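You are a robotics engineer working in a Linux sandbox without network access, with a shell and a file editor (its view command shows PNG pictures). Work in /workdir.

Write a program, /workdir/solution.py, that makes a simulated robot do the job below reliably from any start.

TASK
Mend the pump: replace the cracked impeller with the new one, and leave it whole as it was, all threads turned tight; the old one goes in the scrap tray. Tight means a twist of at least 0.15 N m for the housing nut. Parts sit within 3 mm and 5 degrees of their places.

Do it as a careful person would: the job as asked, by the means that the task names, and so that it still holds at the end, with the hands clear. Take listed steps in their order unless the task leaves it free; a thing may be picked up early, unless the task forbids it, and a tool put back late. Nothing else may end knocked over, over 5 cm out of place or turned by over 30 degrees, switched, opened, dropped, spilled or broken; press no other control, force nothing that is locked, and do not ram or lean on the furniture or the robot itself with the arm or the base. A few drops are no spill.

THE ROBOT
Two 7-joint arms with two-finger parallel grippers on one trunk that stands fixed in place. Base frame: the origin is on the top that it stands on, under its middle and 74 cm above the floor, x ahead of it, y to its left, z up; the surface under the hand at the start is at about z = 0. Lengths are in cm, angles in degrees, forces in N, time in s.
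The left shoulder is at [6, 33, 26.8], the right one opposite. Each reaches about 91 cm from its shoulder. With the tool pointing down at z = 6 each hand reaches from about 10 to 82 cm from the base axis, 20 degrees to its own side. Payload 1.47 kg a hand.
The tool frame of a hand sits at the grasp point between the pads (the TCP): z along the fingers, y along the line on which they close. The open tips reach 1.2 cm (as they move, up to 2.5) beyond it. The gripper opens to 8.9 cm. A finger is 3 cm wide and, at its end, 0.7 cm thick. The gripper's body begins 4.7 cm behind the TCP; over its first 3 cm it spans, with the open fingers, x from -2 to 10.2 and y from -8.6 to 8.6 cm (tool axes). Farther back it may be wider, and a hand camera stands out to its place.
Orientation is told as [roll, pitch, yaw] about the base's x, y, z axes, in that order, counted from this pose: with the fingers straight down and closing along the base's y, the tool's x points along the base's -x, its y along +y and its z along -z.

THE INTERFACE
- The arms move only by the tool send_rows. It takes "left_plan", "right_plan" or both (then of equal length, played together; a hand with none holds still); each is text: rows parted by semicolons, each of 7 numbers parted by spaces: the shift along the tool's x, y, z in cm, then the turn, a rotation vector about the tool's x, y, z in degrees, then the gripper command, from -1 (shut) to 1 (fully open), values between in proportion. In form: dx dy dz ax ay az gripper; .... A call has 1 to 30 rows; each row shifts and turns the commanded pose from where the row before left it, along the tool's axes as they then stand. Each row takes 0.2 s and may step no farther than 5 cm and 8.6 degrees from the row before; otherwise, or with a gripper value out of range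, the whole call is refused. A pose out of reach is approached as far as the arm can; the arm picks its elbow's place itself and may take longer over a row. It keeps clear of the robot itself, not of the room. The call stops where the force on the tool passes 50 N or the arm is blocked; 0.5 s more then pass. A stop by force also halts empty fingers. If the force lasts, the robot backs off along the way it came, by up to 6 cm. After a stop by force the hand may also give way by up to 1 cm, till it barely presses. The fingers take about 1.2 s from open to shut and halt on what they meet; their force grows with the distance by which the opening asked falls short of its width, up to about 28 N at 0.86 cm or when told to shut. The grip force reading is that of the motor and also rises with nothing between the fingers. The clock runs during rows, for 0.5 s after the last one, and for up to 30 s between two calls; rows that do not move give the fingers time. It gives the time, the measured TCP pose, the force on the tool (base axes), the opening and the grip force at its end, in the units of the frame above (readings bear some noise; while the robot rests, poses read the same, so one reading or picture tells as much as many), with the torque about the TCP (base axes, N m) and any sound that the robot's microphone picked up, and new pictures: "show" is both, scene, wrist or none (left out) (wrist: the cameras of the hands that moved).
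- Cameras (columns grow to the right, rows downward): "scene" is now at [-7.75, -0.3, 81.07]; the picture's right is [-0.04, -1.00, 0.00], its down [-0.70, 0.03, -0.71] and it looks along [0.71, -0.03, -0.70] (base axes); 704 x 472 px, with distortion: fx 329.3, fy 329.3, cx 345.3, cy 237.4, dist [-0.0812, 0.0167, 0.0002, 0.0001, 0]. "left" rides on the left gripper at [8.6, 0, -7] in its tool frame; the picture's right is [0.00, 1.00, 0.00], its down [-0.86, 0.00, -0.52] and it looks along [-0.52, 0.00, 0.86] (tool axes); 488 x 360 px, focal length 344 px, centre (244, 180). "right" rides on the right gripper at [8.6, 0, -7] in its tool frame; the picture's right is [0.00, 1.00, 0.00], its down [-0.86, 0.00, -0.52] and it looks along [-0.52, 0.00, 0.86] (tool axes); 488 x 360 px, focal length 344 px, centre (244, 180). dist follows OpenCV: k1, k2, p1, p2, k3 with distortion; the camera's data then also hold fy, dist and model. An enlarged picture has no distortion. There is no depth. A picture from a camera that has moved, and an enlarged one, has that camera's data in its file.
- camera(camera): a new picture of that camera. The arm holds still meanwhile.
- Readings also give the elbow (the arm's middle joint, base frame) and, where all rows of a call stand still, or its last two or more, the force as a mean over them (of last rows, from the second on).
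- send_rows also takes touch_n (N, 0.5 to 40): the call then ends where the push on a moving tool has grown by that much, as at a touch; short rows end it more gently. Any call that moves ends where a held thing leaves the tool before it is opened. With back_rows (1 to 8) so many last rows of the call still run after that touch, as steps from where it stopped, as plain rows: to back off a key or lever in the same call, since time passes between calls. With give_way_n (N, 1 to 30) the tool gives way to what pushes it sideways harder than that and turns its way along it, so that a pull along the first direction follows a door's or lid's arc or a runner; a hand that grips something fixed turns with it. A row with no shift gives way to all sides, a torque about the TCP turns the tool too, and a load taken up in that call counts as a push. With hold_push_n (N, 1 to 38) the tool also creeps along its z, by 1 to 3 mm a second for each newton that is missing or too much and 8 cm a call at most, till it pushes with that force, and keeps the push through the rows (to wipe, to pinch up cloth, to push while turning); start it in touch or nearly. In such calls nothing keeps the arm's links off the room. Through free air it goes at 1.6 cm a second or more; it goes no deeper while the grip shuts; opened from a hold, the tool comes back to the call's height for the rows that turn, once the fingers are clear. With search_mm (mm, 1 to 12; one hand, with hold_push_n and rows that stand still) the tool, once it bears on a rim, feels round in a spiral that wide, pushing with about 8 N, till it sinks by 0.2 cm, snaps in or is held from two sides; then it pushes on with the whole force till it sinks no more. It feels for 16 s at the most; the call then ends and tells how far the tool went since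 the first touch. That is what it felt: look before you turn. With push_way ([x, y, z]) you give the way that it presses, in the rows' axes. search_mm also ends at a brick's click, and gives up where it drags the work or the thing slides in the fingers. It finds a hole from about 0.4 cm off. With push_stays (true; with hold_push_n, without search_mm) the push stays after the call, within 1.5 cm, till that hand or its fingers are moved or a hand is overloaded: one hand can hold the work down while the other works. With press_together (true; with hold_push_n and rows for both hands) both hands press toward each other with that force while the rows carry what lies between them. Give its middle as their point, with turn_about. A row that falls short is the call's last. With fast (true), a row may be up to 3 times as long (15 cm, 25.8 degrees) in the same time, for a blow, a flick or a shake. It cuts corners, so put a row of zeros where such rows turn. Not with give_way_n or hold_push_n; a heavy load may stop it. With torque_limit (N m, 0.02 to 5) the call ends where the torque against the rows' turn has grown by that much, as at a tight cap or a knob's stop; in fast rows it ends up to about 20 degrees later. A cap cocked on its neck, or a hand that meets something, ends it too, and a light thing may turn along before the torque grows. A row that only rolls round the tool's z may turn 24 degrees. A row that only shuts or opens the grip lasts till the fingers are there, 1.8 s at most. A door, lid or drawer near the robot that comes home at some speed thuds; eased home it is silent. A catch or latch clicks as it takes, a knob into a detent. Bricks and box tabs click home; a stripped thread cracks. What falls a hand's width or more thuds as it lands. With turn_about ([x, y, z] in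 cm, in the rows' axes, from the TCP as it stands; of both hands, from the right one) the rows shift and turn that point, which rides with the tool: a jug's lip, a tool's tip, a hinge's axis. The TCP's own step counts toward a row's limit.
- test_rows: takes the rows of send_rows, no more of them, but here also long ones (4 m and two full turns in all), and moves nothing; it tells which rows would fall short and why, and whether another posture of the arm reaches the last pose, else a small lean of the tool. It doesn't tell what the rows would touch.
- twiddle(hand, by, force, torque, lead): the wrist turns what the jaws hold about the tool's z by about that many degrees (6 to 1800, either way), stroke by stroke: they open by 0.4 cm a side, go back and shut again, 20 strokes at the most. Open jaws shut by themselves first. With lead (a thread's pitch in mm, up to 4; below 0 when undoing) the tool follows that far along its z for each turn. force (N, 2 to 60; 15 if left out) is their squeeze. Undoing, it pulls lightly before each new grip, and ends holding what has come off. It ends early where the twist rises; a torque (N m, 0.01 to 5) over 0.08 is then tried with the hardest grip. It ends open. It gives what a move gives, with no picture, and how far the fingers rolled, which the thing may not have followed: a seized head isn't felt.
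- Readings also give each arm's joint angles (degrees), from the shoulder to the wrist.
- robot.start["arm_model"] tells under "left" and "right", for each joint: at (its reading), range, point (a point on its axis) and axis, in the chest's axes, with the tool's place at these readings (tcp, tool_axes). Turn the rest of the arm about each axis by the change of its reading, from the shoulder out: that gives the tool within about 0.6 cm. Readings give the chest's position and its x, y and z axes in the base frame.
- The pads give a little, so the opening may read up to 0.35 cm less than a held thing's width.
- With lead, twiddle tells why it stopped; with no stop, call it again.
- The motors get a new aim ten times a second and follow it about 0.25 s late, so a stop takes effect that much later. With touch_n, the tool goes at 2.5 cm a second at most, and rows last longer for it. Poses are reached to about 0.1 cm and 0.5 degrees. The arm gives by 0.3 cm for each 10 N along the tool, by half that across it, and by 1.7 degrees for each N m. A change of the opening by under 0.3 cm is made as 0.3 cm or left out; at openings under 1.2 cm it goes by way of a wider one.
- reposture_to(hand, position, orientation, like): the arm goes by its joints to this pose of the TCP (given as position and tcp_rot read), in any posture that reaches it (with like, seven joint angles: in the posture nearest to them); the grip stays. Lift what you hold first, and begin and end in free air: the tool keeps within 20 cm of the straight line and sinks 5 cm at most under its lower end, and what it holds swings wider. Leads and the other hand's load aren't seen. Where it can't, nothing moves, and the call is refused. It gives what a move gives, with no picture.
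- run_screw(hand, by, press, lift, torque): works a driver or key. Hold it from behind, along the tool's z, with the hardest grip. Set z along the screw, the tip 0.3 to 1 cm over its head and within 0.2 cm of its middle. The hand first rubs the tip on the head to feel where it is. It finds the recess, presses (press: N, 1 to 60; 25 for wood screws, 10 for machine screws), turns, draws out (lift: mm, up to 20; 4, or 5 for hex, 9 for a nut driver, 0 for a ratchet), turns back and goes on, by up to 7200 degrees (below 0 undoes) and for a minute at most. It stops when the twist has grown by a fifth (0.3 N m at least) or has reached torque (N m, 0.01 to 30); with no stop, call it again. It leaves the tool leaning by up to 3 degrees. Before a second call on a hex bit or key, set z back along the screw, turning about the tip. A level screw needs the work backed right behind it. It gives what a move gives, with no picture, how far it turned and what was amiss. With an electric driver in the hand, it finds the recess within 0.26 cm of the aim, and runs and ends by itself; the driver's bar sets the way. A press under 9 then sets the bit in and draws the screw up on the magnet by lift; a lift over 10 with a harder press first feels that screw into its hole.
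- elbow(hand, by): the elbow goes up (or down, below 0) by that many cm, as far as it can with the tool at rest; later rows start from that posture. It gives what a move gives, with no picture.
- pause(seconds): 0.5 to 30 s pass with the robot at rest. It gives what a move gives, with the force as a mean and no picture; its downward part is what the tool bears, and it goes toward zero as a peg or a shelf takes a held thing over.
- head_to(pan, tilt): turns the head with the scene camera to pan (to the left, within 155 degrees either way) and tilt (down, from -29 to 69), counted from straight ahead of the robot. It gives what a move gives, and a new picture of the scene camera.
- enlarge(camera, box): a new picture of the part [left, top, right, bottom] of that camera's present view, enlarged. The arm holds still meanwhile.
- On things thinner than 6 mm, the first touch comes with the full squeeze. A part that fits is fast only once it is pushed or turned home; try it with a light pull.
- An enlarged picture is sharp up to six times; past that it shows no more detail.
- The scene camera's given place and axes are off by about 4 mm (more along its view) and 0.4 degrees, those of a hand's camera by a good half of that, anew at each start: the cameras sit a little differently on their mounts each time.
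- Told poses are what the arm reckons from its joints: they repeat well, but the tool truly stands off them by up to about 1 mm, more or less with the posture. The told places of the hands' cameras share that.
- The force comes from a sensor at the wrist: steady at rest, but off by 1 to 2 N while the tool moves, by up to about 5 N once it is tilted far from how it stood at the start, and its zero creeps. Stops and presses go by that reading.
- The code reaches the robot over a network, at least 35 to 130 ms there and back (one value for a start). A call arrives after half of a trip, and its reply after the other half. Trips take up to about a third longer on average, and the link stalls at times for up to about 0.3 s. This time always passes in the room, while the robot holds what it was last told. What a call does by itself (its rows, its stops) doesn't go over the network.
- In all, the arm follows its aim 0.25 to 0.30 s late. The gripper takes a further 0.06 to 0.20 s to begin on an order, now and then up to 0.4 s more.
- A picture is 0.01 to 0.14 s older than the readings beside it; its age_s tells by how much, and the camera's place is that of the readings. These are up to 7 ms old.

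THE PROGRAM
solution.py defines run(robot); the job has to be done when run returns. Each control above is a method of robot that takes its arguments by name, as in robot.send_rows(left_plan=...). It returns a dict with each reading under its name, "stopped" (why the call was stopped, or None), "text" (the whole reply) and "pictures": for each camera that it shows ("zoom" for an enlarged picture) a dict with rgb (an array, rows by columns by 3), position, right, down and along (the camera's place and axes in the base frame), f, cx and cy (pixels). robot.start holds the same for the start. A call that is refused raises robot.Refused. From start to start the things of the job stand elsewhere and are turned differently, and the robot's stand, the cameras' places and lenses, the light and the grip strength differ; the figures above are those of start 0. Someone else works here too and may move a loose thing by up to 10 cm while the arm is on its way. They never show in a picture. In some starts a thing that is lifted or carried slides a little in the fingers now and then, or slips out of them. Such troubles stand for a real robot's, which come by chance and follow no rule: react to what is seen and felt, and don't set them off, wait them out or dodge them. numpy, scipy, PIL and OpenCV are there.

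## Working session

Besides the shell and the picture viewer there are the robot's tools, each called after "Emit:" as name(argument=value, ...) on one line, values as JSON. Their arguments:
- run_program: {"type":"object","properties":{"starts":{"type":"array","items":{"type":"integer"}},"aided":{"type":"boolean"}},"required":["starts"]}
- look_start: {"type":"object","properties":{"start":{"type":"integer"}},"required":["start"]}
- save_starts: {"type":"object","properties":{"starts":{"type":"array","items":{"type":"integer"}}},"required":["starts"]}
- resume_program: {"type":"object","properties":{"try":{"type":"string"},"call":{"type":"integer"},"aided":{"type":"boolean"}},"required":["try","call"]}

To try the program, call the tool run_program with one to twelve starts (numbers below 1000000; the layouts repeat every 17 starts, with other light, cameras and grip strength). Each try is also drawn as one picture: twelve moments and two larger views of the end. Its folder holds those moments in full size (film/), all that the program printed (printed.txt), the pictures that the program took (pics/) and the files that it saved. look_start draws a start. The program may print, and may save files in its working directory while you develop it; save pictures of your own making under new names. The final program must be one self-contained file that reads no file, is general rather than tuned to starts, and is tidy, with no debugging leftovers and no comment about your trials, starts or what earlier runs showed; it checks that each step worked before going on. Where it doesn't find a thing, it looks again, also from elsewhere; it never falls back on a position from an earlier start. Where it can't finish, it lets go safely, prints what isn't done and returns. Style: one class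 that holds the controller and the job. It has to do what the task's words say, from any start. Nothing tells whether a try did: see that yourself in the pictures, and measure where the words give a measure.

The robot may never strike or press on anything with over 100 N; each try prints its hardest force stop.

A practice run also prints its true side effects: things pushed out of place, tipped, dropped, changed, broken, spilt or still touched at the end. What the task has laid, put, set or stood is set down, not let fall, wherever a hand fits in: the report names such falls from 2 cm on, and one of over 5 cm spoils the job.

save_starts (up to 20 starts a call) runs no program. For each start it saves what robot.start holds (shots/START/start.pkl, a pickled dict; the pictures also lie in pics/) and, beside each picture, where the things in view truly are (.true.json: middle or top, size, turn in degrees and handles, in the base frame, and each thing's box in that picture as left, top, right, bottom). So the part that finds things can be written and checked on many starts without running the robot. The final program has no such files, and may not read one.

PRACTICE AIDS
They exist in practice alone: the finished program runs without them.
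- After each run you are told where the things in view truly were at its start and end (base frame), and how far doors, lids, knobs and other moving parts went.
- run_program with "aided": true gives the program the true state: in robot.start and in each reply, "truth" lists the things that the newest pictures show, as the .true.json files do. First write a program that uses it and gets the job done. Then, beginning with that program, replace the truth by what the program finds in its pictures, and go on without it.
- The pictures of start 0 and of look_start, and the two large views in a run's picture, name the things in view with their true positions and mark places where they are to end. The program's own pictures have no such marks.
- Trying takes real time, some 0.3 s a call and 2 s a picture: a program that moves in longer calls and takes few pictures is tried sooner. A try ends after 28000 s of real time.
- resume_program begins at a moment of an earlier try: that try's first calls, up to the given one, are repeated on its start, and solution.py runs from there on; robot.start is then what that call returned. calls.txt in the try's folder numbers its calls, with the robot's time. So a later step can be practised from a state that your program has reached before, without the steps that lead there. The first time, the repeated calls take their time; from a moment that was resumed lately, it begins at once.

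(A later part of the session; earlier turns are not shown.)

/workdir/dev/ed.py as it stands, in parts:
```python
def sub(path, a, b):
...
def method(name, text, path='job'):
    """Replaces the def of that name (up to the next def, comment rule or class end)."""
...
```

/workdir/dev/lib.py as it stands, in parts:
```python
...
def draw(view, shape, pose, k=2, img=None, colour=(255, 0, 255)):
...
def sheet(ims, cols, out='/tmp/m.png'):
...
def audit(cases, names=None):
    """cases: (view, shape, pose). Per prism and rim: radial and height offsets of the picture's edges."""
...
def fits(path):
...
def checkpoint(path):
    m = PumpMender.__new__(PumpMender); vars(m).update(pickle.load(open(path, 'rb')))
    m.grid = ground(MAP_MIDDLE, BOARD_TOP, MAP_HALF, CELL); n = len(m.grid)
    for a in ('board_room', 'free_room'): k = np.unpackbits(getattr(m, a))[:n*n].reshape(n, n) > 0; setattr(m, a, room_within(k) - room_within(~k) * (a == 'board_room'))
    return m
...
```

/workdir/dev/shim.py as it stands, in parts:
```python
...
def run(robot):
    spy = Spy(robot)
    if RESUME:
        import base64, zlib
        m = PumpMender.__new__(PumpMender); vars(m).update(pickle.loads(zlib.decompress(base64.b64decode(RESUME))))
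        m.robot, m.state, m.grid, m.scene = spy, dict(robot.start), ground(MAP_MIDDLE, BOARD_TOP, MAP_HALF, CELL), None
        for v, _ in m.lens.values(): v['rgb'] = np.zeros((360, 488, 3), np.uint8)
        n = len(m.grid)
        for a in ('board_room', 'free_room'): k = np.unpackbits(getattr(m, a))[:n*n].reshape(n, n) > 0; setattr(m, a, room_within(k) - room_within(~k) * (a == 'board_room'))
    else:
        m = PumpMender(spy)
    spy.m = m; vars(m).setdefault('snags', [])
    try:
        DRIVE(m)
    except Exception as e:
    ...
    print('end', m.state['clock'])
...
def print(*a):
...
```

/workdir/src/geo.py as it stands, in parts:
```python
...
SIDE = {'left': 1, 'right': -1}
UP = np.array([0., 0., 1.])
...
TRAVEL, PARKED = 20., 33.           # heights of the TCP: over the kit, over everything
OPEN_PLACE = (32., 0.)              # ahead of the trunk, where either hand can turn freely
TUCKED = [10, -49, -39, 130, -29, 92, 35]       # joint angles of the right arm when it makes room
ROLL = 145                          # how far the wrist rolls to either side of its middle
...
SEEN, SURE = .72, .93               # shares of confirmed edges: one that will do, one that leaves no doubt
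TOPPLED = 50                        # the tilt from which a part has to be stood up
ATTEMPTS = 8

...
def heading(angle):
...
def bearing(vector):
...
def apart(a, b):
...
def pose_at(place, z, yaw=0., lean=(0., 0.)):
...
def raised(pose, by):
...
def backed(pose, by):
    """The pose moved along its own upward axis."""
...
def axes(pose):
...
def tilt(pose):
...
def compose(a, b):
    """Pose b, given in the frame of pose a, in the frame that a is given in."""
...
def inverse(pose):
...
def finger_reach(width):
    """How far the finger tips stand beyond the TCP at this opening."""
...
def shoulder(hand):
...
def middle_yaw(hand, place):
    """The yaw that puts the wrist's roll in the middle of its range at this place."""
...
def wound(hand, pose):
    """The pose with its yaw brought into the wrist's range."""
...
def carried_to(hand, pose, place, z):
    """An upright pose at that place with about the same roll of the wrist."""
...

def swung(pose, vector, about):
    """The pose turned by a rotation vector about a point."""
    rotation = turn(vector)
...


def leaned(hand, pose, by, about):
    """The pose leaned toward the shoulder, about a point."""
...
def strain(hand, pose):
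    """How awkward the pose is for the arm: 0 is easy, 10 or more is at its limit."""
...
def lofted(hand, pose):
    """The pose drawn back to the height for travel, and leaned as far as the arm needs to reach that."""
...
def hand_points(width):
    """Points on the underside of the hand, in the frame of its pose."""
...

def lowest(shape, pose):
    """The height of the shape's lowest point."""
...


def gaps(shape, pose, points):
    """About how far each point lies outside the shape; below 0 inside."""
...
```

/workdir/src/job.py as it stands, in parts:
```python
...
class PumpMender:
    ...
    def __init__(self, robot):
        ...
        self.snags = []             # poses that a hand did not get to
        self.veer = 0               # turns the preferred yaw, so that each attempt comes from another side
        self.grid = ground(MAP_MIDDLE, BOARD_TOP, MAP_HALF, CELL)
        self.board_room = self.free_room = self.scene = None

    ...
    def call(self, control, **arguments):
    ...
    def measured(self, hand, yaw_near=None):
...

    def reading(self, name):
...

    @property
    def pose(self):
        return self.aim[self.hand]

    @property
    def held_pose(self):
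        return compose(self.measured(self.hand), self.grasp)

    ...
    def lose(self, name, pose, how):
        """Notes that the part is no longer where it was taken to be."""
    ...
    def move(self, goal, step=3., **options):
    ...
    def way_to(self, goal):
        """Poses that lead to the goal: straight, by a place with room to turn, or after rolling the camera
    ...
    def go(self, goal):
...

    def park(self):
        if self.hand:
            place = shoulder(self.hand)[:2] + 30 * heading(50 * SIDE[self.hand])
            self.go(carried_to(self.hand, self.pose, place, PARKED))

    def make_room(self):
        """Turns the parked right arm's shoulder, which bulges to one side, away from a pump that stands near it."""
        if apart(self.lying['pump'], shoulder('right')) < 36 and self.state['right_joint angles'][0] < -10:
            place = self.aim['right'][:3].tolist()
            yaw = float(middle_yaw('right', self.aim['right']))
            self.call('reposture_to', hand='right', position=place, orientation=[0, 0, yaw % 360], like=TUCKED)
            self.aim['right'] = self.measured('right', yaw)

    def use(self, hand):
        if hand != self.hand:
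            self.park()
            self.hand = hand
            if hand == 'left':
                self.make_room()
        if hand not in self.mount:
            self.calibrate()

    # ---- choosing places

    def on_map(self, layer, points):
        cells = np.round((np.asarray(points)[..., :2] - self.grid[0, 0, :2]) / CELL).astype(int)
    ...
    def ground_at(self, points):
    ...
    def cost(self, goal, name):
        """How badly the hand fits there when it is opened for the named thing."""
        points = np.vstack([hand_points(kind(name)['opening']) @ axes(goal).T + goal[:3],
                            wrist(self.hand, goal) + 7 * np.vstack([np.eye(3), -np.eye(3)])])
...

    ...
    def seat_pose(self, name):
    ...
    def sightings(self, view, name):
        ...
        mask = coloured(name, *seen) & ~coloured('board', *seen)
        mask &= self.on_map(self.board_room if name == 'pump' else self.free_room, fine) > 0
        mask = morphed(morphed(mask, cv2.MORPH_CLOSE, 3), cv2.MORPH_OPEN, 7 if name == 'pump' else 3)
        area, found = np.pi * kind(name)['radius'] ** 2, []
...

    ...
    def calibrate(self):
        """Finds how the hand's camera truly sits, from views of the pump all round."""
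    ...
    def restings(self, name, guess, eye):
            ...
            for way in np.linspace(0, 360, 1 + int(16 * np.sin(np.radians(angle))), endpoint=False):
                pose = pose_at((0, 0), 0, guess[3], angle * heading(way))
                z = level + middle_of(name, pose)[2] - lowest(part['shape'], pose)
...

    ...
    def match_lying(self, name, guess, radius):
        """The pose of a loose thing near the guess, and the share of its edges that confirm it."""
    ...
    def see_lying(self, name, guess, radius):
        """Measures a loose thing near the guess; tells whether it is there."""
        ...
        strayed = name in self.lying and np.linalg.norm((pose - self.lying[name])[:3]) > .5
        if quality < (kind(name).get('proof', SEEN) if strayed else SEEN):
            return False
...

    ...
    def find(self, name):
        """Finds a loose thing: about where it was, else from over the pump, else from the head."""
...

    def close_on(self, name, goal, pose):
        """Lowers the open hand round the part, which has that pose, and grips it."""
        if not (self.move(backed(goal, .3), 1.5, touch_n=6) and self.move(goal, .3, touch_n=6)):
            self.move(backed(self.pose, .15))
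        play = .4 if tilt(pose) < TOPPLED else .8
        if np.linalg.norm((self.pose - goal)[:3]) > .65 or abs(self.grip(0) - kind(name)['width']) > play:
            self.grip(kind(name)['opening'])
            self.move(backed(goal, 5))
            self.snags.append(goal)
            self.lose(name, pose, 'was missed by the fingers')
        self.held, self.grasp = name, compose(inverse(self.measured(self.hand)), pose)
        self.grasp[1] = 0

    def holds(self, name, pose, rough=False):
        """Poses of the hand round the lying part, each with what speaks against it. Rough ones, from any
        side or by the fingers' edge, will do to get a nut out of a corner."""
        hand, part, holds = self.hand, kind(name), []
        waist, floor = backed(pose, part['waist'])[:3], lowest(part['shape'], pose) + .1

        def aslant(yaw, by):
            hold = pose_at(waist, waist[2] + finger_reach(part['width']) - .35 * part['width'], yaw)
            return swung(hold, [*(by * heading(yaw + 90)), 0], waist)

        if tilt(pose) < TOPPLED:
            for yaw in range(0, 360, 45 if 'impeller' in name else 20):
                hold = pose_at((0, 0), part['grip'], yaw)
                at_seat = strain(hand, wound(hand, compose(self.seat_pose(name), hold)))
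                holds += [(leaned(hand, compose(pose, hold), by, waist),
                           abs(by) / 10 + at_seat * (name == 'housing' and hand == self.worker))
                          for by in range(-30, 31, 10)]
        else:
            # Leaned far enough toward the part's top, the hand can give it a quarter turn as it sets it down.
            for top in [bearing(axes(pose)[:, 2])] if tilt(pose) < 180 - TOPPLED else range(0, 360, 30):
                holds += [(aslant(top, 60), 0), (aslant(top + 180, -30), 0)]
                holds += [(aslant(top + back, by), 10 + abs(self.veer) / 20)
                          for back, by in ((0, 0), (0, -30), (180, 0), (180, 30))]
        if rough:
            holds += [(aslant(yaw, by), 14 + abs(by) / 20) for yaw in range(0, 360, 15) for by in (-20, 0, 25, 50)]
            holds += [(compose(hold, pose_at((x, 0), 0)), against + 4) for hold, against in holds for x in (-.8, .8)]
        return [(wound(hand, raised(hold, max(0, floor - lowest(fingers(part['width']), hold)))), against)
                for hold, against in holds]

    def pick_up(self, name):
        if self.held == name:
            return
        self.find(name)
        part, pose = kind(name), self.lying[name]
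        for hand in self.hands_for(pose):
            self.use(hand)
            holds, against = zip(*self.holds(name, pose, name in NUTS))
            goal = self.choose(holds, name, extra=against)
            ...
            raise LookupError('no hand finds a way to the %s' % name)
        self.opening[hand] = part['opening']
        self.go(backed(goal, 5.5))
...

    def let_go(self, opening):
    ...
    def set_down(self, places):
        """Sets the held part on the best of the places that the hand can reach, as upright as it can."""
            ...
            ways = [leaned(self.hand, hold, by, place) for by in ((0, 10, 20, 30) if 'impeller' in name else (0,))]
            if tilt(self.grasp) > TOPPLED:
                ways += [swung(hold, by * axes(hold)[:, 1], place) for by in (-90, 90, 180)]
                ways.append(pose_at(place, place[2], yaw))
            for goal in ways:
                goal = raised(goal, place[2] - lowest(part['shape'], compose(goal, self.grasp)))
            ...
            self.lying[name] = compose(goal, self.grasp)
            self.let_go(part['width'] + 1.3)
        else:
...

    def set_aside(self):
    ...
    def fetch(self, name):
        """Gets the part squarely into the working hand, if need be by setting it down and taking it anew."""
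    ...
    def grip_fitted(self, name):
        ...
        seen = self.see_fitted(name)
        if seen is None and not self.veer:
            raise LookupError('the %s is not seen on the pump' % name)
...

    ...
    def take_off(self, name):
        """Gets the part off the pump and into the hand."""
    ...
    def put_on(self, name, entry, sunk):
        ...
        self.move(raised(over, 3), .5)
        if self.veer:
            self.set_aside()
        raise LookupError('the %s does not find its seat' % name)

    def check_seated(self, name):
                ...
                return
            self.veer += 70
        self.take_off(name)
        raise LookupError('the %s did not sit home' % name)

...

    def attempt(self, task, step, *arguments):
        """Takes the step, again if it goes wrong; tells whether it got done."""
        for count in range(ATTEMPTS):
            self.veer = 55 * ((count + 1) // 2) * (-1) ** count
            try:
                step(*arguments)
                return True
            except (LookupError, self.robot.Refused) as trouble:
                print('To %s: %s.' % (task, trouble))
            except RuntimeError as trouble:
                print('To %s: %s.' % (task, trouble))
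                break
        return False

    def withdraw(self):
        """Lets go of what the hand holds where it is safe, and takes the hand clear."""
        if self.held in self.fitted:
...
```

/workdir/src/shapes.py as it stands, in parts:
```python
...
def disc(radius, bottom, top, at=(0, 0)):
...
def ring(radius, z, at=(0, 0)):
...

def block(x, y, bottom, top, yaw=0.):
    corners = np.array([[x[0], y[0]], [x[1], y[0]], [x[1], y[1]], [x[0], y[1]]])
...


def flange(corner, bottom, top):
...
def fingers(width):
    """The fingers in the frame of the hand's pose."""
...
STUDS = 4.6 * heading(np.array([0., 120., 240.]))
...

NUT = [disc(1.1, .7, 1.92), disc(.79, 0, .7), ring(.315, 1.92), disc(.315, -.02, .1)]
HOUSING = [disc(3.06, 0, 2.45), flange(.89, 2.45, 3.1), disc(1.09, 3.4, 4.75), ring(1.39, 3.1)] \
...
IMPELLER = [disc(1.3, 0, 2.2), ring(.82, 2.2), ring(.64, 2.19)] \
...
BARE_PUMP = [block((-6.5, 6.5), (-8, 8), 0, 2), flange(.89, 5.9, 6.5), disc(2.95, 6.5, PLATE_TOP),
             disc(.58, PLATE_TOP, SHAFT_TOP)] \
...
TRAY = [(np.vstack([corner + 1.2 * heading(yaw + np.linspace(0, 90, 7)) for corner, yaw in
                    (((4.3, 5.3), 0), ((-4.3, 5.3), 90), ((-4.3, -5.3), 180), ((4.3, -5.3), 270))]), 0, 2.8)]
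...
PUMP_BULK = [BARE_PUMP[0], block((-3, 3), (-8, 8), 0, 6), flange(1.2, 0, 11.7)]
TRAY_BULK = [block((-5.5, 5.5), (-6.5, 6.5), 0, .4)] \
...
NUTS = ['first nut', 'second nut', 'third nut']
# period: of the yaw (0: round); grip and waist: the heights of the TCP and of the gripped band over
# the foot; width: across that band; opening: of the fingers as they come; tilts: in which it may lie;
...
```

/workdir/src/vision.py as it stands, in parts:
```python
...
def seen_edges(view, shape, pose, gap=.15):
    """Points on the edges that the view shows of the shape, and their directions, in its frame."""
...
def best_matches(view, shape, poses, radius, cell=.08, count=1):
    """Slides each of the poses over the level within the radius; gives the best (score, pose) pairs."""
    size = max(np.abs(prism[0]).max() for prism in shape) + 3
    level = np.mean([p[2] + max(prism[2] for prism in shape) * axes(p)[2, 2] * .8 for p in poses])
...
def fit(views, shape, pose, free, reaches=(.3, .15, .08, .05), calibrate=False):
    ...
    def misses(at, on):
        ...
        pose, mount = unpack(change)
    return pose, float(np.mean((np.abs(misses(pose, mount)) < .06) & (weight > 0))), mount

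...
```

View /tmp/m.png

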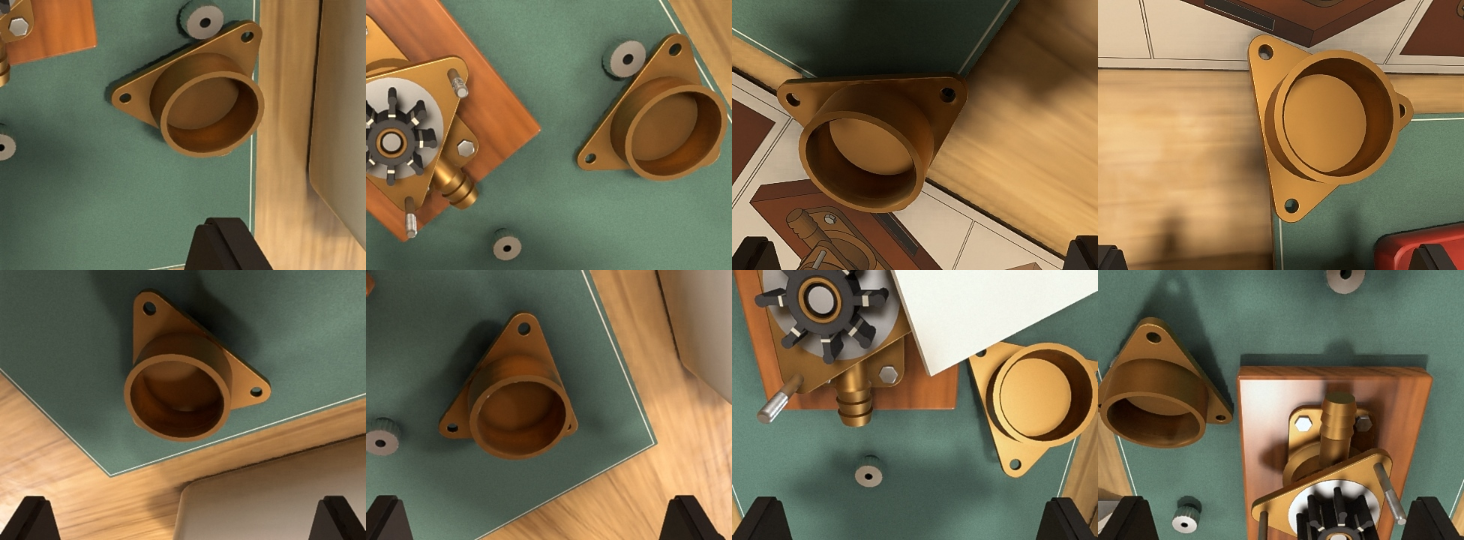

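```bash
cd /workdir && grep -n "did not get through" -B9 runs/035_start146/log.txt | sed -E 's/ +/ /g' | cut -c1-230 | sed -n '1,22p'; echo; grep -n "did not get through" -B7 runs/035_start150/log.txt | sed -E 's/ +/ /g' | cut -c1-230 | head -8;  echo; grep -n "did not get through" -B14 runs/035_start149/log.txt | sed -E 's/ +/ /g' | cut -c1-230 | head -16
```

```text
579- test ["left hand would fall short: row 4, 5, 6, 7, 8, 9, 10, 11, 12, 13, 14, 18, 19, 20, 21 (row 4: the arm would meet the robot's body; short by 2.5 cm and 5.0 degrees; another posture of the arm reaches th"]
580- test ["left hand would fall short: row 17, 18, 19, 20, 21, 22, 23, 24, 25, 26, 27, 28, 29 (row 17: the arm would meet the robot's body; short by 2.7 cm and 0.0 degrees; another posture of the arm reaches the"]
581- test ["left hand would fall short: row 6, 7, 8, 9, 10, 11, 12, 13, 14, 15, 16, 17, 18 (row 6: the arm would meet the robot's body; short by 2.7 cm and 2.0 degrees; another posture of the arm reaches the last"]
582- test ["left hand would fall short: row 4, 5, 6, 7, 8, 9, 10, 11, 12, 13, 14, 23, 24, 25, 26, 28 (row 4: the arm would meet the robot's body; short by 2.5 cm and 5.0 degrees; another posture of the arm reache"]
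583- test ["left hand would fall short: row 17, 18, 19, 20, 21, 22, 23, 24, 25, 26, 27, 28, 29 (row 17: the arm would meet the robot's body; short by 2.1 cm and 3.0 degrees; another posture of the arm reaches the"]
584-> survey
585- test ["left hand would fall short: row 6, 7, 8, 9, 10, 11, 12, 13, 14, 15, 16, 17, 18, 19, 20, 21, 22, 23, 24, 25, 26 (row 6: the arm would meet the robot's body; short by 2.5 cm and 5.0 degrees; another pos"]
586- test ["left hand would fall short: row 2, 3, 4, 5, 6, 7, 8, 9, 10, 11, 12, 13, 14, 15, 16, 17, 18, 19, 20, 21, 22, 23, 24, 25, 26, 27, 28, 29, 30 (row 2: the arm would meet the robot's body; short by 2.4 cm "]
587- test ["left hand would fall short: row 10, 11, 12, 13, 14, 15, 16, 17, 18, 19, 20, 21, 22, 23, 24, 25, 26, 27, 28, 29, 30 (row 10: the arm would meet the robot's body; short by 3.5 cm and 4.0 degrees; anothe"]
588:PRINT To take off the housing: the left hand did not get through.
--
663- test ["left hand would fall short: row 4, 5, 6, 7, 8, 9, 10, 11, 12, 13, 14, 22, 23, 24 (row 4: the arm would meet the robot's body; short by 2.5 cm and 5.0 degrees; another posture of the arm reaches the la"]
664- test ["left hand would fall short: row 15, 16, 17, 18, 19, 20, 21, 22, 23, 24, 27 (row 15: the arm would meet the robot's body; short by 1.5 cm and 3.0 degrees; another posture of the arm reaches the last po"]
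665- test ["left hand would fall short: row 6, 7, 8, 9, 10, 11, 12, 13, 14, 15, 16, 17, 18, 19, 20, 21, 22, 23 (row 6: the arm would meet the robot's body; short by 0.5 cm and 0.0 degrees; another posture of the "]
666- test ["left hand would fall short: row 4, 5, 6, 7, 8, 9, 10, 11, 12, 13, 14, 21, 22, 23, 25, 26, 27, 28 (row 4: the arm would meet the robot's body; short by 2.5 cm and 5.0 degrees; another posture of the ar"]
667- test ["left hand would fall short: row 12, 13, 14, 15, 16, 17, 18, 19, 20, 21, 22, 23, 24, 25, 26, 27, 28, 29, 30 (row 12: the arm would meet the robot's body; short by 1.3 cm and 3.0 degrees; another postur"]
668- goal None cost 
669- test ["left hand would fall short: row 6, 7, 8, 9, 10, 11, 12, 13, 14, 15, 16, 17, 18, 19, 20, 21, 22, 23, 24, 25, 26 (row 6: the arm would meet the robot's body; short by 2.5 cm and 5.0 degrees; another pos"]
670- test ["left hand would fall short: row 2, 3, 4, 5, 6, 7, 8, 9, 10, 11, 12, 13, 14, 15, 16, 17, 18, 19, 20, 21, 22, 23, 24, 25, 26, 27, 28, 29, 30 (row 2: the arm would meet the robot's body; short by 2.4 cm "]
671- test ["left hand would fall short: row 10, 11, 12, 13, 14, 15, 16, 17, 18, 19, 20, 21, 22, 23, 24, 25, 26, 27, 28, 29, 30 (row 10: the arm would meet the robot's body; short by 3.5 cm and 4.0 degrees; anothe"]
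672:PRINT To take off the housing: the left hand did not get through.
--

1352- test ["left hand would fall short: row 8, 9, 10, 11, 12, 13, 14, 15, 16, 17, 18, 19 (row 8: the arm would meet the robot's body; short by 3.0 cm and 3.0 degrees; another posture of the arm reaches the last p"]
1353- test ["left hand would fall short: row 6, 7, 8, 9, 10, 11, 12, 13, 14, 15, 16, 17, 20, 21, 22, 23, 25, 26, 27 (row 6: the arm would meet the robot's body; short by 2.8 cm and 5.0 degrees; another posture of "]
1354- test ["left hand would fall short: row 9, 10, 11, 12, 13, 14, 15, 16, 17, 18, 19, 20, 21, 22, 23, 24, 25, 26, 27, 28, 29, 30 (row 9: the arm would meet the robot's body; short by 1.7 cm and 13.0 degrees; ano"]
1355- test ["left hand would fall short: row 3, 4, 5, 6, 7, 8, 9, 10, 11, 12, 13, 14, 15, 16, 17, 18, 19, 20, 21, 22, 23, 24, 25, 26, 27, 28, 29, 30 (row 3: the arm would meet the robot's body; short by 2.6 cm and"]
1356-> survey
1357- test ["left hand would fall short: row 8, 9, 10, 11, 12, 13, 14, 15, 16, 17, 18, 19, 20, 21, 22, 23, 24, 25, 26, 27, 28 (row 8: the arm would meet the robot's body; short by 0.7 cm and 2.0 degrees; another p"]
1358- test ["left hand would fall short: row 3, 4, 5, 6, 7, 8, 9, 10, 11, 12, 13, 14, 15, 16, 17, 18, 19, 20, 21, 22, 23, 24, 25, 26, 27, 28, 29, 30 (row 3: the arm would meet the robot's body; short by 2.6 cm and"]
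1359:PRINT To take off the housing: the left hand did not get through.

648-> inspect old impeller 3
649- 580 send 709.4 r [28.0, -52.98, 33.32] [0.1, 0.4, -140.2] F [0.0, 0.6, 0.0] Tz 0.01 w 8.87 j7 -38.5 
650- 581 send 710.8 r [25.15, -56.1, 32.95] [-0.2, 0.4, -147.9] F [-0.2, 0.6, 0.0] Tz 0.01 w 8.87 j7 -36.4 
651-> choose old impeller
652- goal [ 38.61 -5.77 15.9 240. 0. 0. ] cost 0.0
653- 584 send 717.4 l [38.78, -5.71, 20.0] [-0.2, -0.3, -119.8] F [-0.1, -0.1, -0.2] Tz 0.0 w 8.87 j7 115.7 
654- 585 send 719.9 l [38.77, -5.7, 15.96] [-0.2, -0.3, -119.9] F [0.0, -0.2, -0.1] Tz 0.0 w 8.87 j7 118.6 {'touch_n': 12} 
655- match 82 old impeller r 3 [38.61 -5.77 0.9 0. 0. 0. ] q 0.00 moved [0. 0. 0.] 0.1s n 1
656- match 83 old impeller r 3 [35.91 -5.4 3.47 2.64 -0.35 15.43] q 0.98 moved [-2.7 0.37 2.57] 9.2s n 70
657-> choose old impeller
658- goal [ 37.06 -5.94 6.92 231.03 22.12 34.57] cost 11.87
659- test ['left hand would fall short: row 6, 7 (row 6: the arm is stretched; short by 1.5 cm and 6.0 degrees; another posture of the arm reaches the last pose)']
660- test ['left hand would fall short: row 15, 16 (row 15: the arm is stretched; short by 1.7 cm and 3.0 degrees; another posture of the arm reaches the last pose)']
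661- test ['left hand would fall short: row 23, 24, 25, 26, 27, 28, 29 (row 23: the arm is stretched; short by 0.7 cm and 6.0 degrees; another posture of the arm reaches the last pose)']
662:PRINT To put the old impeller in the scrap tray: the left hand did not get through.
```

```bash
cd /workdir; for s in 146 150; do n=$(grep -n "did not get through" runs/035_start$s/log.txt | head -1 | cut -d: -f1); head -$n runs/035_start$s/log.txt | grep -v "^   test\|TRUTH\|goal None\|> choose" | tail -9 | sed -E 's/ +/ /g' | cut -c1-200; echo; done; grep -n "50 N\|force on the tool pass\|force limit" runs/035_start149/log.txt | cut -c1-300; grep " send " runs/035_start149/log.txt | grep "stopped" | grep -v "TOUCH\|torque" | sed -E 's/ +/ /g' | cut -c1-260
```

```text
> inspect housing 2 210.0
 goal [ -7.45 9.85 15.21 -30. 0. 0. ] cost 1.885
 513 send 998.5 l [-7.22, 10.27, 19.97] [-1.2, 0.9, -6.6] F [0.5, 0.3, -0.1] Tz 0.01 w 8.88 j7 -17.0 
 514 send 999.7 l [-7.43, 9.79, 19.93] [-0.1, 0.2, -30.3] F [0.5, 0.3, -0.2] Tz 0.01 w 8.88 j7 -38.2 
 515 send 1002.5 l [-7.42, 9.81, 15.18] [-0.1, 0.2, -30.1] F [0.7, 0.2, -0.1] Tz 0.02 w 8.88 j7 -37.7 {'touch_n': 12} 
 match 88 housing r 2 [ -6.19 11.52 1.91 -7.12 -52.52 -10.27] q 0.25 moved [1.27 1.67 0.7 ] 0.4s n 1
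 match 89 housing r 2 [ -7.84 12.03 5.37 46.25 9.15 -91.31] q 0.47 moved [-0.46 0.29 5.37] 13.3s n 35
> survey
PRINT To take off the housing: the left hand did not get through.

 match 291 housing r 2 [ -9.68 16.16 6.54 0.95 7.75 -90.88] q 0.39 moved [4.11 1.59 6.54] 9.2s n 35
> inspect housing 2 60.0
 goal [-13.61 14.81 14.07 -60. 0. 0. ] cost 1.328
 1173 send 2721.6 l [-13.63, 14.86, 19.99] [0.3, 0.0, -59.9] F [-1.1, 1.2, 0.2] Tz -0.02 w 8.87 j7 -126.3 
 1174 send 2724.8 l [-13.62, 14.92, 14.02] [0.2, 0.0, -59.8] F [-0.9, 1.6, 0.1] Tz -0.02 w 8.87 j7 -127.0 {'touch_n': 12} 
 match 292 housing r 2 [-11.92 15.82 0.33 -12.84 4.87 -4.23] q 0.25 moved [1.69 1. 0.27] 0.4s n 1
 match 293 housing r 2 [-17.7 16.65 4.07 -9.69 8.04 88.73] q 0.56 moved [-3.93 2.1 4.07] 9.9s n 35
> survey
PRINT To take off the housing: the left hand did not get through.

685:   611 send 743.2 l [37.43, -5.92, 7.46] [-30.2, -6.6, -128.4] F [2.9, -0.1, 3.6] Tz -0.1 w 3.11 j7 110.0   ['stopped in row 1 (left hand): the force on the tool passed its limit at 50 N (the readings are from after the stop); the commanded pose is now the measured one']
 611 send 743.2 l [37.43, -5.92, 7.46] [-30.2, -6.6, -128.4] F [2.9, -0.1, 3.6] Tz -0.1 w 3.11 j7 110.0 ['stopped in row 1 (left hand): the force on the tool passed its limit at 50 N (the readings are from after the stop); the commanded pose is now the measure
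```

```bash
cd /workdir && cat > /tmp/v.py <<'EOF'
exec(open('/workdir/dev/lib.py').read())
acc={}
for run in glob.glob('runs/035_*')+glob.glob('runs/033_*')[:4]:
    for d in fits(run):
        if d['q']>.8:
            n=len(seen_edges(d['view'],d['shape'],d['pose'])[0]); k=d['name'].split()[-1]
            acc.setdefault(k,[]).append((n,d['q'],run[-3:],d['n'],d['radius']))
for k,a in acc.items():
    a.sort(); print(k,len(a),np.percentile([x[0] for x in a],[1,5,50]),[(x[0],round(x[1],2),x[2],x[3]) for x in a[:9]])
qs=[(d['q']) for run in glob.glob('runs/03[13]_*') for d in fits(run) if 'impeller' in d['name'] and d['radius'] in (1,2,3)]
print(np.sort(qs).round(2)[:30])
EOF
python3 /tmp/v.py; grep -A6 "match 33 \|match 37 " runs/035_start147/log.txt | grep send | sed -E 's/ +/ /g' | cut -c1-130
```

```text
pump 166 [578.9  609.25 890.  ] [(512, 0.89, '149', 123), (575, 0.93, '149', 127), (581, 0.92, '134', 68), (581, 0.94, '134', 18), (583, 0.91, '134', 63), (601, 0.94, '134', 59), (604, 0.93, '151', 18), (608, 0.93, '134', 72), (609, 0.94, '134', 15)]
nut 218 [ 20.19  92.   103.  ] [(14, 0.93, '142', 432), (16, 0.94, '142', 298), (19, 0.88, '142', 332), (26, 0.88, '142', 527), (48, 1.0, '142', 152), (61, 0.97, '142', 167), (83, 0.95, '134', 80), (83, 0.95, '134', 76), (87, 1.0, '148', 17)]
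housing 109 [ 15.08  20.4  388.  ] [(7, 1.0, '151', 187), (15, 1.0, '151', 50), (16, 0.93, '151', 154), (19, 1.0, '151', 205), (20, 1.0, '145', 188), (20, 1.0, '151', 269), (21, 0.95, '151', 197), (22, 0.97, '150', 260), (23, 0.96, '150', 110)]
impeller 117 [201.12 357.8  414.  ] [(164, 0.87, '147', 28), (172, 0.89, '147', 45), (354, 1.0, '149', 113), (355, 0.99, '134', 49), (356, 0.99, '139', 37), (357, 0.99, '139', 35), (358, 0.99, '134', 51), (358, 0.99, '134', 52), (361, 1.0, '134', 45)]
tray 14 [228.86 240.3  354.  ] [(226, 0.97, '147', 47), (248, 0.98, '144', 29), (276, 0.92, '144', 31), (327, 0.93, '142', 23), (341, 0.87, '149', 91), (348, 0.81, '139', 23), (350, 0.93, '149', 88), (358, 0.88, '210', 23), (371, 0.86, '134', 25)]
[0.38 0.42 0.47 0.5  0.5  0.52 0.57 0.59 0.59 0.59 0.74 0.76 0.81 0.95 0.95 0.97 0.97 0.97 0.97 0.97 0.98 0.98 0.98 0.98 0.98 0.98 0.98 0.98 0.98 0.98]
 322 send 532.0 r [63.13, -2.2, 15.03] [22.7, -6.4, 72.3] F [-0.2, -0.2, -0.1] Tz -0.02 w 6.6 j7 119.6 {'touch_n': 12} 
 323 send 534.2 r [61.84, -1.34, 11.71] [22.7, -6.4, 72.3] F [0.0, -0.1, 0.0] Tz -0.01 w 6.6 j7 116.3 {'touch_n': 6} 
 324 send 535.0 r [61.76, -1.24, 11.37] [22.7, -6.4, 72.3] F [0.2, 0.1, -0.2] Tz 0.01 w 6.6 j7 116.2 {'touch_n': 6} 
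 325 send 536.8 r [61.73, -1.26, 11.46] [22.4, -6.8, 72.4] F [0.8, 2.1, 2.2] Tz -0.06 w 5.4 j7 115.6 
 326 send 538.0 r [61.71, -1.34, 11.39] [22.4, -6.8, 72.4] F [0.2, -0.1, -0.2] Tz 0.0 w 6.64 j7 115.5 
 327 send 539.2 r [63.44, -2.41, 15.92] [22.4, -6.8, 72.4] F [0.2, -0.4, 0.1] Tz -0.02 w 6.64 j7 120.2 
 344 send 561.1 r [62.93, -1.98, 15.04] [-22.0, 6.1, -105.5] F [0.0, 0.1, -0.2] Tz 0.01 w 6.6 j7 -56.8 {'touch_n': 12} 
 345 send 563.2 r [61.67, -1.3, 11.63] [-21.6, 6.2, -105.5] F [-0.1, 0.2, 0.0] Tz 0.01 w 6.6 j7 -59.1 {'touch_n': 6} 
 346 send 564.1 r [61.59, -1.3, 11.35] [-21.5, 6.3, -105.5] F [0.2, 0.3, -0.4] Tz 0.02 w 6.6 j7 -59.3 {'touch_n': 6} 
 347 send 565.8 r [61.59, -1.3, 11.37] [-21.5, 6.3, -105.5] F [0.3, 0.2, -0.4] Tz 0.02 w 5.4 j7 -59.3 
 348 send 567.1 r [61.59, -1.3, 11.36] [-21.5, 6.3, -105.5] F [0.2, 0.2, -0.5] Tz 0.02 w 6.64 j7 -59.3 
 349 send 568.2 r [63.25, -2.31, 15.91] [-21.5, 6.3, -105.5] F [0.0, 0.1, -0.3] Tz 0.0 w 6.64 j7 -56.4 
```

```bash
cd /workdir && cp -r src /tmp/src_v4 && cat > /tmp/e.py <<'EOF'
exec(open('/workdir/dev/ed.py').read())
# ---- shapes
sub('shapes', '''ring(1.39, 3.1)] \\
    + [ring(.37, 3.1, stud) for stud in STUDS]''', '''ring(1.39, 3.1)] \\
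    + [ring(.37, 3.1, stud) for stud in STUDS] + [bore(.37, 2.45, stud) for stud in STUDS] + [bore(2.65, 0)]''')
sub('shapes', "ring(.315, 1.92), disc(.315, -.02, .1)]", "ring(.315, 1.92), bore(.315, 0)]")
sub('shapes', '''def block(''', '''def bore(radius, z, at=(0, 0)):
    """The mouth of a hole in an underside."""
    return disc(radius, z - .02, z + .1, at)


def block(''')
s = open('/workdir/src/shapes.py').read()
s = s[:s.index("# period: of the yaw")] + '''# period: of the yaw (0: round); grip: the height of the TCP over the foot; waist: that of the gripped band;
# width: across that band; bite: how far leaning fingers reach past it; opening: of the fingers as they come;
# tilts: in which it may lie; proof: the share of confirmed edges that it takes to believe in it at a new place.
KINDS = {
    'nut': dict(shape=NUT, bulk=[disc(1.2, 0, 1.9)], radius=1.2, height=1.9, period=0,
                grip=3.1, waist=1.3, width=2.2, bite=.77, opening=4.2, tilts=(0, 64, 90, 180), proof=.85),
    'housing': dict(shape=HOUSING, bulk=[flange(.9, 0, 4.8)], radius=5.5, height=4.8, period=120,
                    grip=6., waist=4.45, width=2.15, bite=.45, opening=4.4, tilts=(0, 18, 45, 90, 148, 180),
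                    proof=.8, overturned=dict(waist=.8, width=6.05, bite=.8, opening=7.4)),
    'impeller': dict(shape=IMPELLER, bulk=[disc(2.5, 0, 2.2)], radius=2.5, height=2.2, period=45,
                     grip=2.65, waist=1.1, width=4.85, bite=1.7, opening=6., tilts=(0, 18, 45, 90), proof=.88),
    'tray': dict(shape=TRAY, bulk=TRAY_BULK, radius=8.5, height=2.8, period=180, opening=8.9, proof=SEEN),
    'pump': dict(shape=BARE_PUMP, bulk=PUMP_BULK, radius=8., height=11.6, period=360, opening=8.9),
}


def kind(name, pose=None):
    """What is known of the thing. In some poses it has to be gripped elsewhere."""
    part = KINDS[name.split()[-1]]
    return {**part, **part.get('overturned', {})} if pose is not None and tilt(pose) > OVERTURNED else part


def middle_of(name, pose):
    return backed(pose, kind(name)['height'] / 2)[:3]


def between_fingers(name, hand, pose):
    """Whether a hand of that pose could be holding a part of that pose."""
    axis = np.array([(backed(pose, z) - hand)[:3] for z in np.linspace(.6, kind(name)['height'] - .4, 9)])
    return (abs(axis @ axes(hand) - [0, 0, -1.5]) < [2.2, .7, 1.8]).all(1).any()


'''
open('/workdir/src/shapes.py', 'w').write(s)
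# ---- geo
sub('geo', "TOPPLED = 50                        # the tilt from which a part has to be stood up\nATTEMPTS = 8",
    "ASKEW, TOPPLED, OVERTURNED = 10, 50, 130        # tilts of a part\nATTEMPTS = 12")
sub('geo', "# joint angles of the right arm when it makes room", "# joint angles of a parked arm that leave the most room")
sub('geo', '''def swung(''', '''def parking(hand, pose):
    """Where the hand waits, beside the work area."""
    return carried_to(hand, pose, shoulder(hand)[:2] + 30 * heading(50 * SIDE[hand]), PARKED)


def swung(''')
# ---- vision
sub('vision', "    return pose, float(np.mean((np.abs(misses(pose, mount)) < .06) & (weight > 0))), mount",
'''    confirmed = (np.abs(misses(pose, mount)) < .06) & (weight > 0)
    return pose, float(confirmed.sum() / max(len(confirmed), 35 * extent_of(shape))), mount''')
sub('vision', "size = max(np.abs(prism[0]).max() for prism in shape) + 3", "size = extent_of(shape) + 3")
sub('geo', '''def lowest(''', '''def extent_of(shape):
    return max(np.abs(outline).max() for outline, _, _ in shape)


def lowest(''')
# ---- job
method('park', '''
    def park(self):
        if self.hand:
            self.go(parking(self.hand, self.pose))

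    def tuck(self, hand):
        """Parks the hand by the arm's joints, in the posture that leaves the most room."""
        place = parking(hand, self.aim[hand])[:3]
        yaw = float(middle_yaw(hand, place))
        self.call('reposture_to', hand=hand, position=place.tolist(), orientation=[0, 0, yaw % 360], like=TUCKED)
        self.aim[hand] = self.measured(hand, yaw)

    def get_free(self):
        """Gets the arm out of a posture from which no rows lead away."""
        if self.hand and self.held not in self.fitted and not self.way_to(parking(self.hand, self.pose)):
            self.move(raised(lofted(self.hand, self.pose), 6), touch_n=12)
            if self.pose[2] > TRAVEL + 3:
                self.tuck(self.hand)
''')
method('make_room', '')
method('use', '''
    def use(self, hand):
        if hand != self.hand:
            self.park()
            self.hand = hand
            # The right shoulder bulges to one side, toward a pump that stands near it.
            if hand == 'left' and apart(self.lying['pump'], shoulder('right')) < 36 \\
                    and self.state['right_joint angles'][0] < -10:
                self.tuck('right')
        if hand not in self.mount:
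            self.calibrate()
''')
sub('job', "hand_points(kind(name)['opening']) @", "hand_points(kind(name, self.lying.get(name))['opening']) @")
sub('job', "        mask &= self.on_map(self.board_room if name == 'pump' else self.free_room, fine) > 0\n",
"""        mask &= (self.on_map(self.board_room, fine) > (0 if name == 'pump' else -25)) \\
            & (self.on_map(self.free_room, fine) > 0) & (fine[..., 0] > 2)
""")
sub('job', "pose_at((0, 0), 0, guess[3], angle * heading(way))", "pose_at((0, 0), 0, way + 90, angle * heading(way))")
sub('job', "kind(name).get('proof', SEEN)", "kind(name)['proof']")
method('close_on', '''
    def close_on(self, name, goal, pose):
        """Lowers the open hand round the part, which has that pose, and grips it."""
        part, play = kind(name, pose), .4 if tilt(pose) < ASKEW else .8
        if not (self.move(backed(goal, .3), 1.5, touch_n=6) and self.move(goal, .3, touch_n=6)):
            self.move(backed(self.pose, .15))
        if np.linalg.norm((self.pose - goal)[:3]) > .65 or abs(self.grip(0) - part['width']) > play:
            self.grip(part['opening'])
            self.move(backed(goal, 5))
            self.snags.append(goal)
            self.lose(name, pose, 'was missed by the fingers')
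        self.held, self.grasp = name, compose(inverse(self.measured(self.hand)), pose)
        self.grasp[1] = 0
''')
method('holds', '''
    def holds(self, name, pose, rough=False):
        """Poses of the hand round the lying part, each with what speaks against it. Rough ones, from any
        side or by the fingers' edge, will do to get a nut out of a corner."""
        hand, part, holds = self.hand, kind(name, pose), []
        waist, floor = backed(pose, part['waist']), lowest(part['shape'], pose) + .1
        level = pose_at(waist, waist[2])

        def aslant(frame, yaw, by):
            """A hold at that yaw in the frame, leaned about the line on which the fingers close."""
            hold = compose(frame, pose_at((0, 0), 0, yaw, by * heading(yaw + 90)))
            return backed(hold, finger_reach(part['width']) - part['bite'])

        if tilt(pose) < TOPPLED:
            for yaw in range(0, 360, 45 if 'impeller' in name else 20):
                hold = pose_at((0, 0), part['grip'], yaw)
                at_seat = strain(hand, wound(hand, compose(self.seat_pose(name), hold)))
                holds += [(leaned(hand, compose(pose, hold), by, waist),
                           abs(by) / 10 + at_seat * (name == 'housing' and hand == self.worker))
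                          for by in range(-30, 31, 10)]
            if tilt(pose) > ASKEW:
                holds += [(aslant(waist, yaw, by), 1) for yaw in range(0, 360, 15) for by in (-40, -20, 20, 40)]
        else:
            # Leaned far enough toward one side, the hand can give the part a quarter turn as it sets it down.
            frame, sides = (level, [bearing(axes(pose)[:, 2])]) if tilt(pose) <= OVERTURNED else \\
                (compose(waist, pose_at((0, 0), 0, 0, (180, 0))), range(0, 360, part['period'] or 30))
            for side in sides:
                holds += [(aslant(frame, side, 60), 0), (aslant(frame, side + 180, -30), 0)]
                holds += [(aslant(frame, side + back, by), 10 + abs(self.veer) / 20)
                          for back, by in ((0, 0), (0, -30), (180, 0), (180, 30))]
        if rough:
            holds += [(aslant(level, yaw, by), 14 + abs(by) / 20)
                      for yaw in range(0, 360, 15) for by in (-20, 0, 25, 50)]
            holds += [(compose(hold, pose_at((x, 0), 0)), against + 4) for hold, against in holds for x in (-.8, .8)]
        return [(wound(hand, raised(hold, max(0, floor - lowest(fingers(part['width']), hold)))), against)
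                for hold, against in holds]
''')
sub('job', "part, pose = kind(name), self.lying[name]\n        for hand", "pose = self.lying[name]\n        for hand")
sub('job', "self.opening[hand] = part['opening']", "self.opening[hand] = kind(name, pose)['opening']")
sub('job', '''            if tilt(self.grasp) > TOPPLED:
                ways += [swung(hold, by * axes(hold)[:, 1], place) for by in (-90, 90, 180)]
                ways.append(pose_at(place, place[2], yaw))
''', '''            if abs(axes(self.grasp)[1, 2]) > .35:      # gripped endwise, it can't be stood up
                ways.append(pose_at(place, place[2], yaw))
            elif tilt(self.grasp) > TOPPLED:
                ways += [swung(hold, by * axes(hold)[:, 1], place) for by in (-90, 90, 180)]
''')
sub('job', "TOPPLED < tilt(rest) < 180 - TOPPLED \\", "TOPPLED < tilt(rest) < OVERTURNED \\")
sub('job', "self.let_go(part['width'] + 1.3)", "self.let_go(self.reading('width') + 1.45)")
method('scrap', '''
    def in_tray(self, name):
        """Looks whether the part lies in the tray."""
        self.find('tray')
        if not self.see_lying(name, self.lying[name], 2):
            self.find(name)
        tray, part = self.lying['tray'], self.lying[name]
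        return gaps(TRAY, tray, pose_at(middle_of(name, part), tray[2] + 1.4)[None, :3])[0] < -1.3 \\
            and lowest(IMPELLER, part) < tray[2] + 1.4

    def scrap(self, name):
        """Lays the part in the tray. One that has fallen into it stays there if the fingers can't get at it."""
        if self.failures > 3 and name in self.lying and self.in_tray(name):
            return
        self.take_off(name)
        self.fetch(name)
        self.find('tray')
        self.set_down([self.lying['tray'][:3] + .4 * UP])
        if not self.in_tray(name):
            raise LookupError('the %s is not in the tray' % name)
''')
sub('job', "        self.veer = 0               # turns the preferred yaw, so that each attempt comes from another side\n", "        self.failures = 0           # of the present step\n")
sub('job', '''    @property
    def held_pose(''', '''    @property
    def veer(self):
        """A turn of the preferred yaw, so that each attempt comes from another side."""
        return (0, -55, 55, -110, 110, -165, 165)[self.failures % 7]

    @property
    def held_pose(''')
sub('job', "if seen is None and not self.veer:", "if seen is None and not self.failures:")
sub('job', "        if self.veer:\n            self.set_aside()", "        if self.failures:\n            self.set_aside()")
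sub('job', "            self.veer += 70\n", "            self.failures += 1\n")
method('attempt', '''
    def attempt(self, task, step, *arguments):
        """Takes the step, again if it goes wrong; tells whether it got done."""
        for self.failures in range(ATTEMPTS):
            try:
                if self.failures:
                    self.get_free()
                step(*arguments)
                return True
            except (LookupError, self.robot.Refused) as trouble:
                print('To %s: %s.' % (task, trouble))
            except RuntimeError as trouble:
                print('To %s: %s.' % (task, trouble))
                break
        return False
''')
EOF
python3 /tmp/e.py && sed -i "s/vars(m).setdefault('snags', \[\])/vars(m).setdefault('snags', []); vars(m).setdefault('failures', 0)/" dev/shim.py && sed -i "s/    m.grid = ground(MAP_MIDDLE, BOARD_TOP, MAP_HALF, CELL); n/    m.failures = 0; m.grid = ground(MAP_MIDDLE, BOARD_TOP, MAP_HALF, CELL); n/" dev/lib.py && cat > /tmp/v.py <<'EOF'
exec(open('/workdir/dev/lib.py').read())
ims=[]
for run, ns, true in (('035_start145',(215,122),(43.9,-17,3.3)),('035_start146',(43,45),(47.5,12.5,3.3)),('035_start150',(72,121),(35.9,-26.3,3.3)),('035_start151',(248,119),(53.8,-11.5,3.1))):
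    F={d['n']:d for d in fits('runs/'+run)}; m=checkpoint('runs/%s/ck04.pkl'%run)
    for n in ns:
        d=F[n]; m.lying=d['lying']; m.fitted=d['fitted']; m.look_at=lambda *a: d['view']; t=time.time()
        p,q=m.match_lying('housing',pose_at(np.array(true[:2])+[1,-1],.9),3); print(run,n,p.round(1),round(tilt(p)),middle_of('housing',p).round(1),'q%.2f'%q,'%.0fs'%(time.time()-t))
        ims.append(cv2.resize(draw(d['view'],HOUSING,p),(366,270),interpolation=cv2.INTER_AREA))
sheet(ims,4)
EOF
python3 /tmp/v.py
```

```text
035_start145 215 [  43.1  -17.7    5.7 -192.8  120.3  133.4] 180 [ 43.2 -17.7   3.3] q0.93 15s
035_start145 122 [  43.2  -17.8    5.7  333.8  118.6 -135.2] 180 [ 43.2 -17.8   3.3] q0.91 17s
035_start146 43 [  47.5   13.7    5.4  213.3  -74.2 -162.1] 178 [47.4 13.7  3. ] q0.79 16s
035_start146 45 [  47.3   13.5    4.9  260.4   -4.3 -178.6] 179 [47.2 13.5  2.5] q0.69 16s
035_start150 72 [ 35.2 -27.3   5.8  51.8 177.9 -25.3] 180 [ 35.2 -27.3   3.4] q0.98 15s
035_start150 121 [  35.2  -27.2    5.8   26.3 -168.2   63.4] 180 [ 35.2 -27.2   3.4] q0.92 16s
035_start151 248 [  54.2  -12.3    5.7  385.6   19.  -152.6] 154 [ 53.2 -12.4   3.5] q0.81 73s
035_start151 119 [  54.1  -12.5    5.3  391.1   20.8 -146.1] 148 [ 52.8 -12.7   3.3] q0.64 16s
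```

View /tmp/m.png

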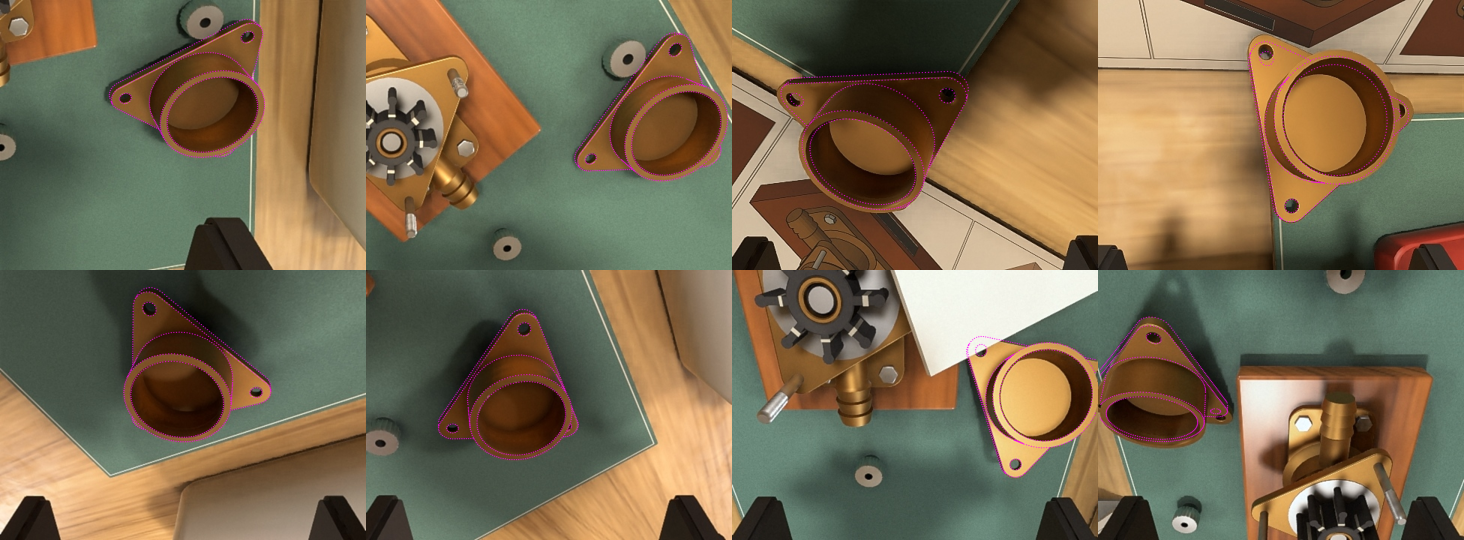

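```bash
cd /workdir && cat > /tmp/e.py <<'EOF'
exec(open('/workdir/dev/ed.py').read())
sub('job', '''        levels = [(self.ground_at(guess), pump, np.inf), (pump[2] + 2, pump, 12)] \\
''', '''        grounds = set(self.ground_at(guess[:2] + 3 * heading(np.arange(0, 360, 90))))
        levels = [(z, pump, np.inf) for z in grounds] + [(pump[2] + 2, pump, 12)] \\
''')
EOF
python3 /tmp/e.py; cat > /tmp/v.py <<'EOF'
exec(open('/workdir/dev/lib.py').read())
cases=[]
for run, ns, true in (('035_start145',(215,122),(43.9,-17,3.3)),('035_start146',(43,45),(47.5,12.5,3.3)),('035_start150',(72,121),(35.9,-26.3,3.3)),('035_start151',(119,),(53.8,-11.5,3.1))):
    F={d['n']:d for d in fits('runs/'+run)}; m=checkpoint('runs/%s/ck04.pkl'%run)
    for n in ns:
        d=F[n]; m.lying=d['lying']; m.fitted=d['fitted']; m.look_at=lambda *a: d['view']; t=time.time()
        p,q=m.match_lying('housing',pose_at(np.array(true[:2])+[1,-1],.9),3); print(run,n,p.round(1),round(tilt(p)),middle_of('housing',p).round(1),'q%.2f'%q,'%.0fs'%(time.time()-t))
        if q>.85: cases.append((d['view'],HOUSING,p))
audit(cases)
EOF
python3 /tmp/v.py
```

```text
035_start145 215 [  43.1  -17.7    5.7 -192.8  120.3  133.4] 180 [ 43.2 -17.7   3.3] q0.93 14s
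035_start145 122 [  43.2  -17.8    5.7  333.8  118.6 -135.2] 180 [ 43.2 -17.8   3.3] q0.91 14s
035_start146 43 [  47.2   13.7    5.7   -5.2 -128.9  124.4] 179 [47.3 13.7  3.4] q0.93 28s
035_start146 45 [  47.3   13.7    5.7  410.2 -172.2   50.7] 180 [47.3 13.7  3.3] q0.99 30s
035_start150 72 [ 35.2 -27.3   5.8  51.8 177.9 -25.3] 180 [ 35.2 -27.3   3.4] q0.98 15s
035_start150 121 [  35.2  -27.2    5.8   26.3 -168.2   63.4] 180 [ 35.2 -27.2   3.4] q0.92 17s
035_start151 119 [  54.1  -12.5    5.3  391.1   20.8 -146.1] 148 [ 52.8 -12.7   3.3] q0.64 16s
(0, 'top') 319 dr -0.007 dz 0.030 inl 0.87 w 0.66
(0, 'bot') 768 dr -0.009 dz -0.016 inl 0.92 w 0.73
(0, 'sil') 180 dr -0.018 dz 0.000 inl 0.78 w 0.70
(1, 'top') 401 dr -0.019 dz -0.004 inl 0.84 w 0.66
(1, 'bot') 800 dr 0.002 dz 0.055 inl 0.94 w 0.79
(1, 'sil') 36 dr -0.001 dz -0.000 inl 0.89 w 0.78
(8, 'bot') 90 dr -0.013 dz 0.046 inl 0.97 w 0.85
(9, 'bot') 75 dr -0.013 dz 0.056 inl 0.97 w 0.86
(10, 'bot') 666 dr 0.025 dz -0.014 inl 0.92 w 0.83
(7, 'bot') 28 dr -0.005 dz 0.055 inl 0.89 w 0.82
```

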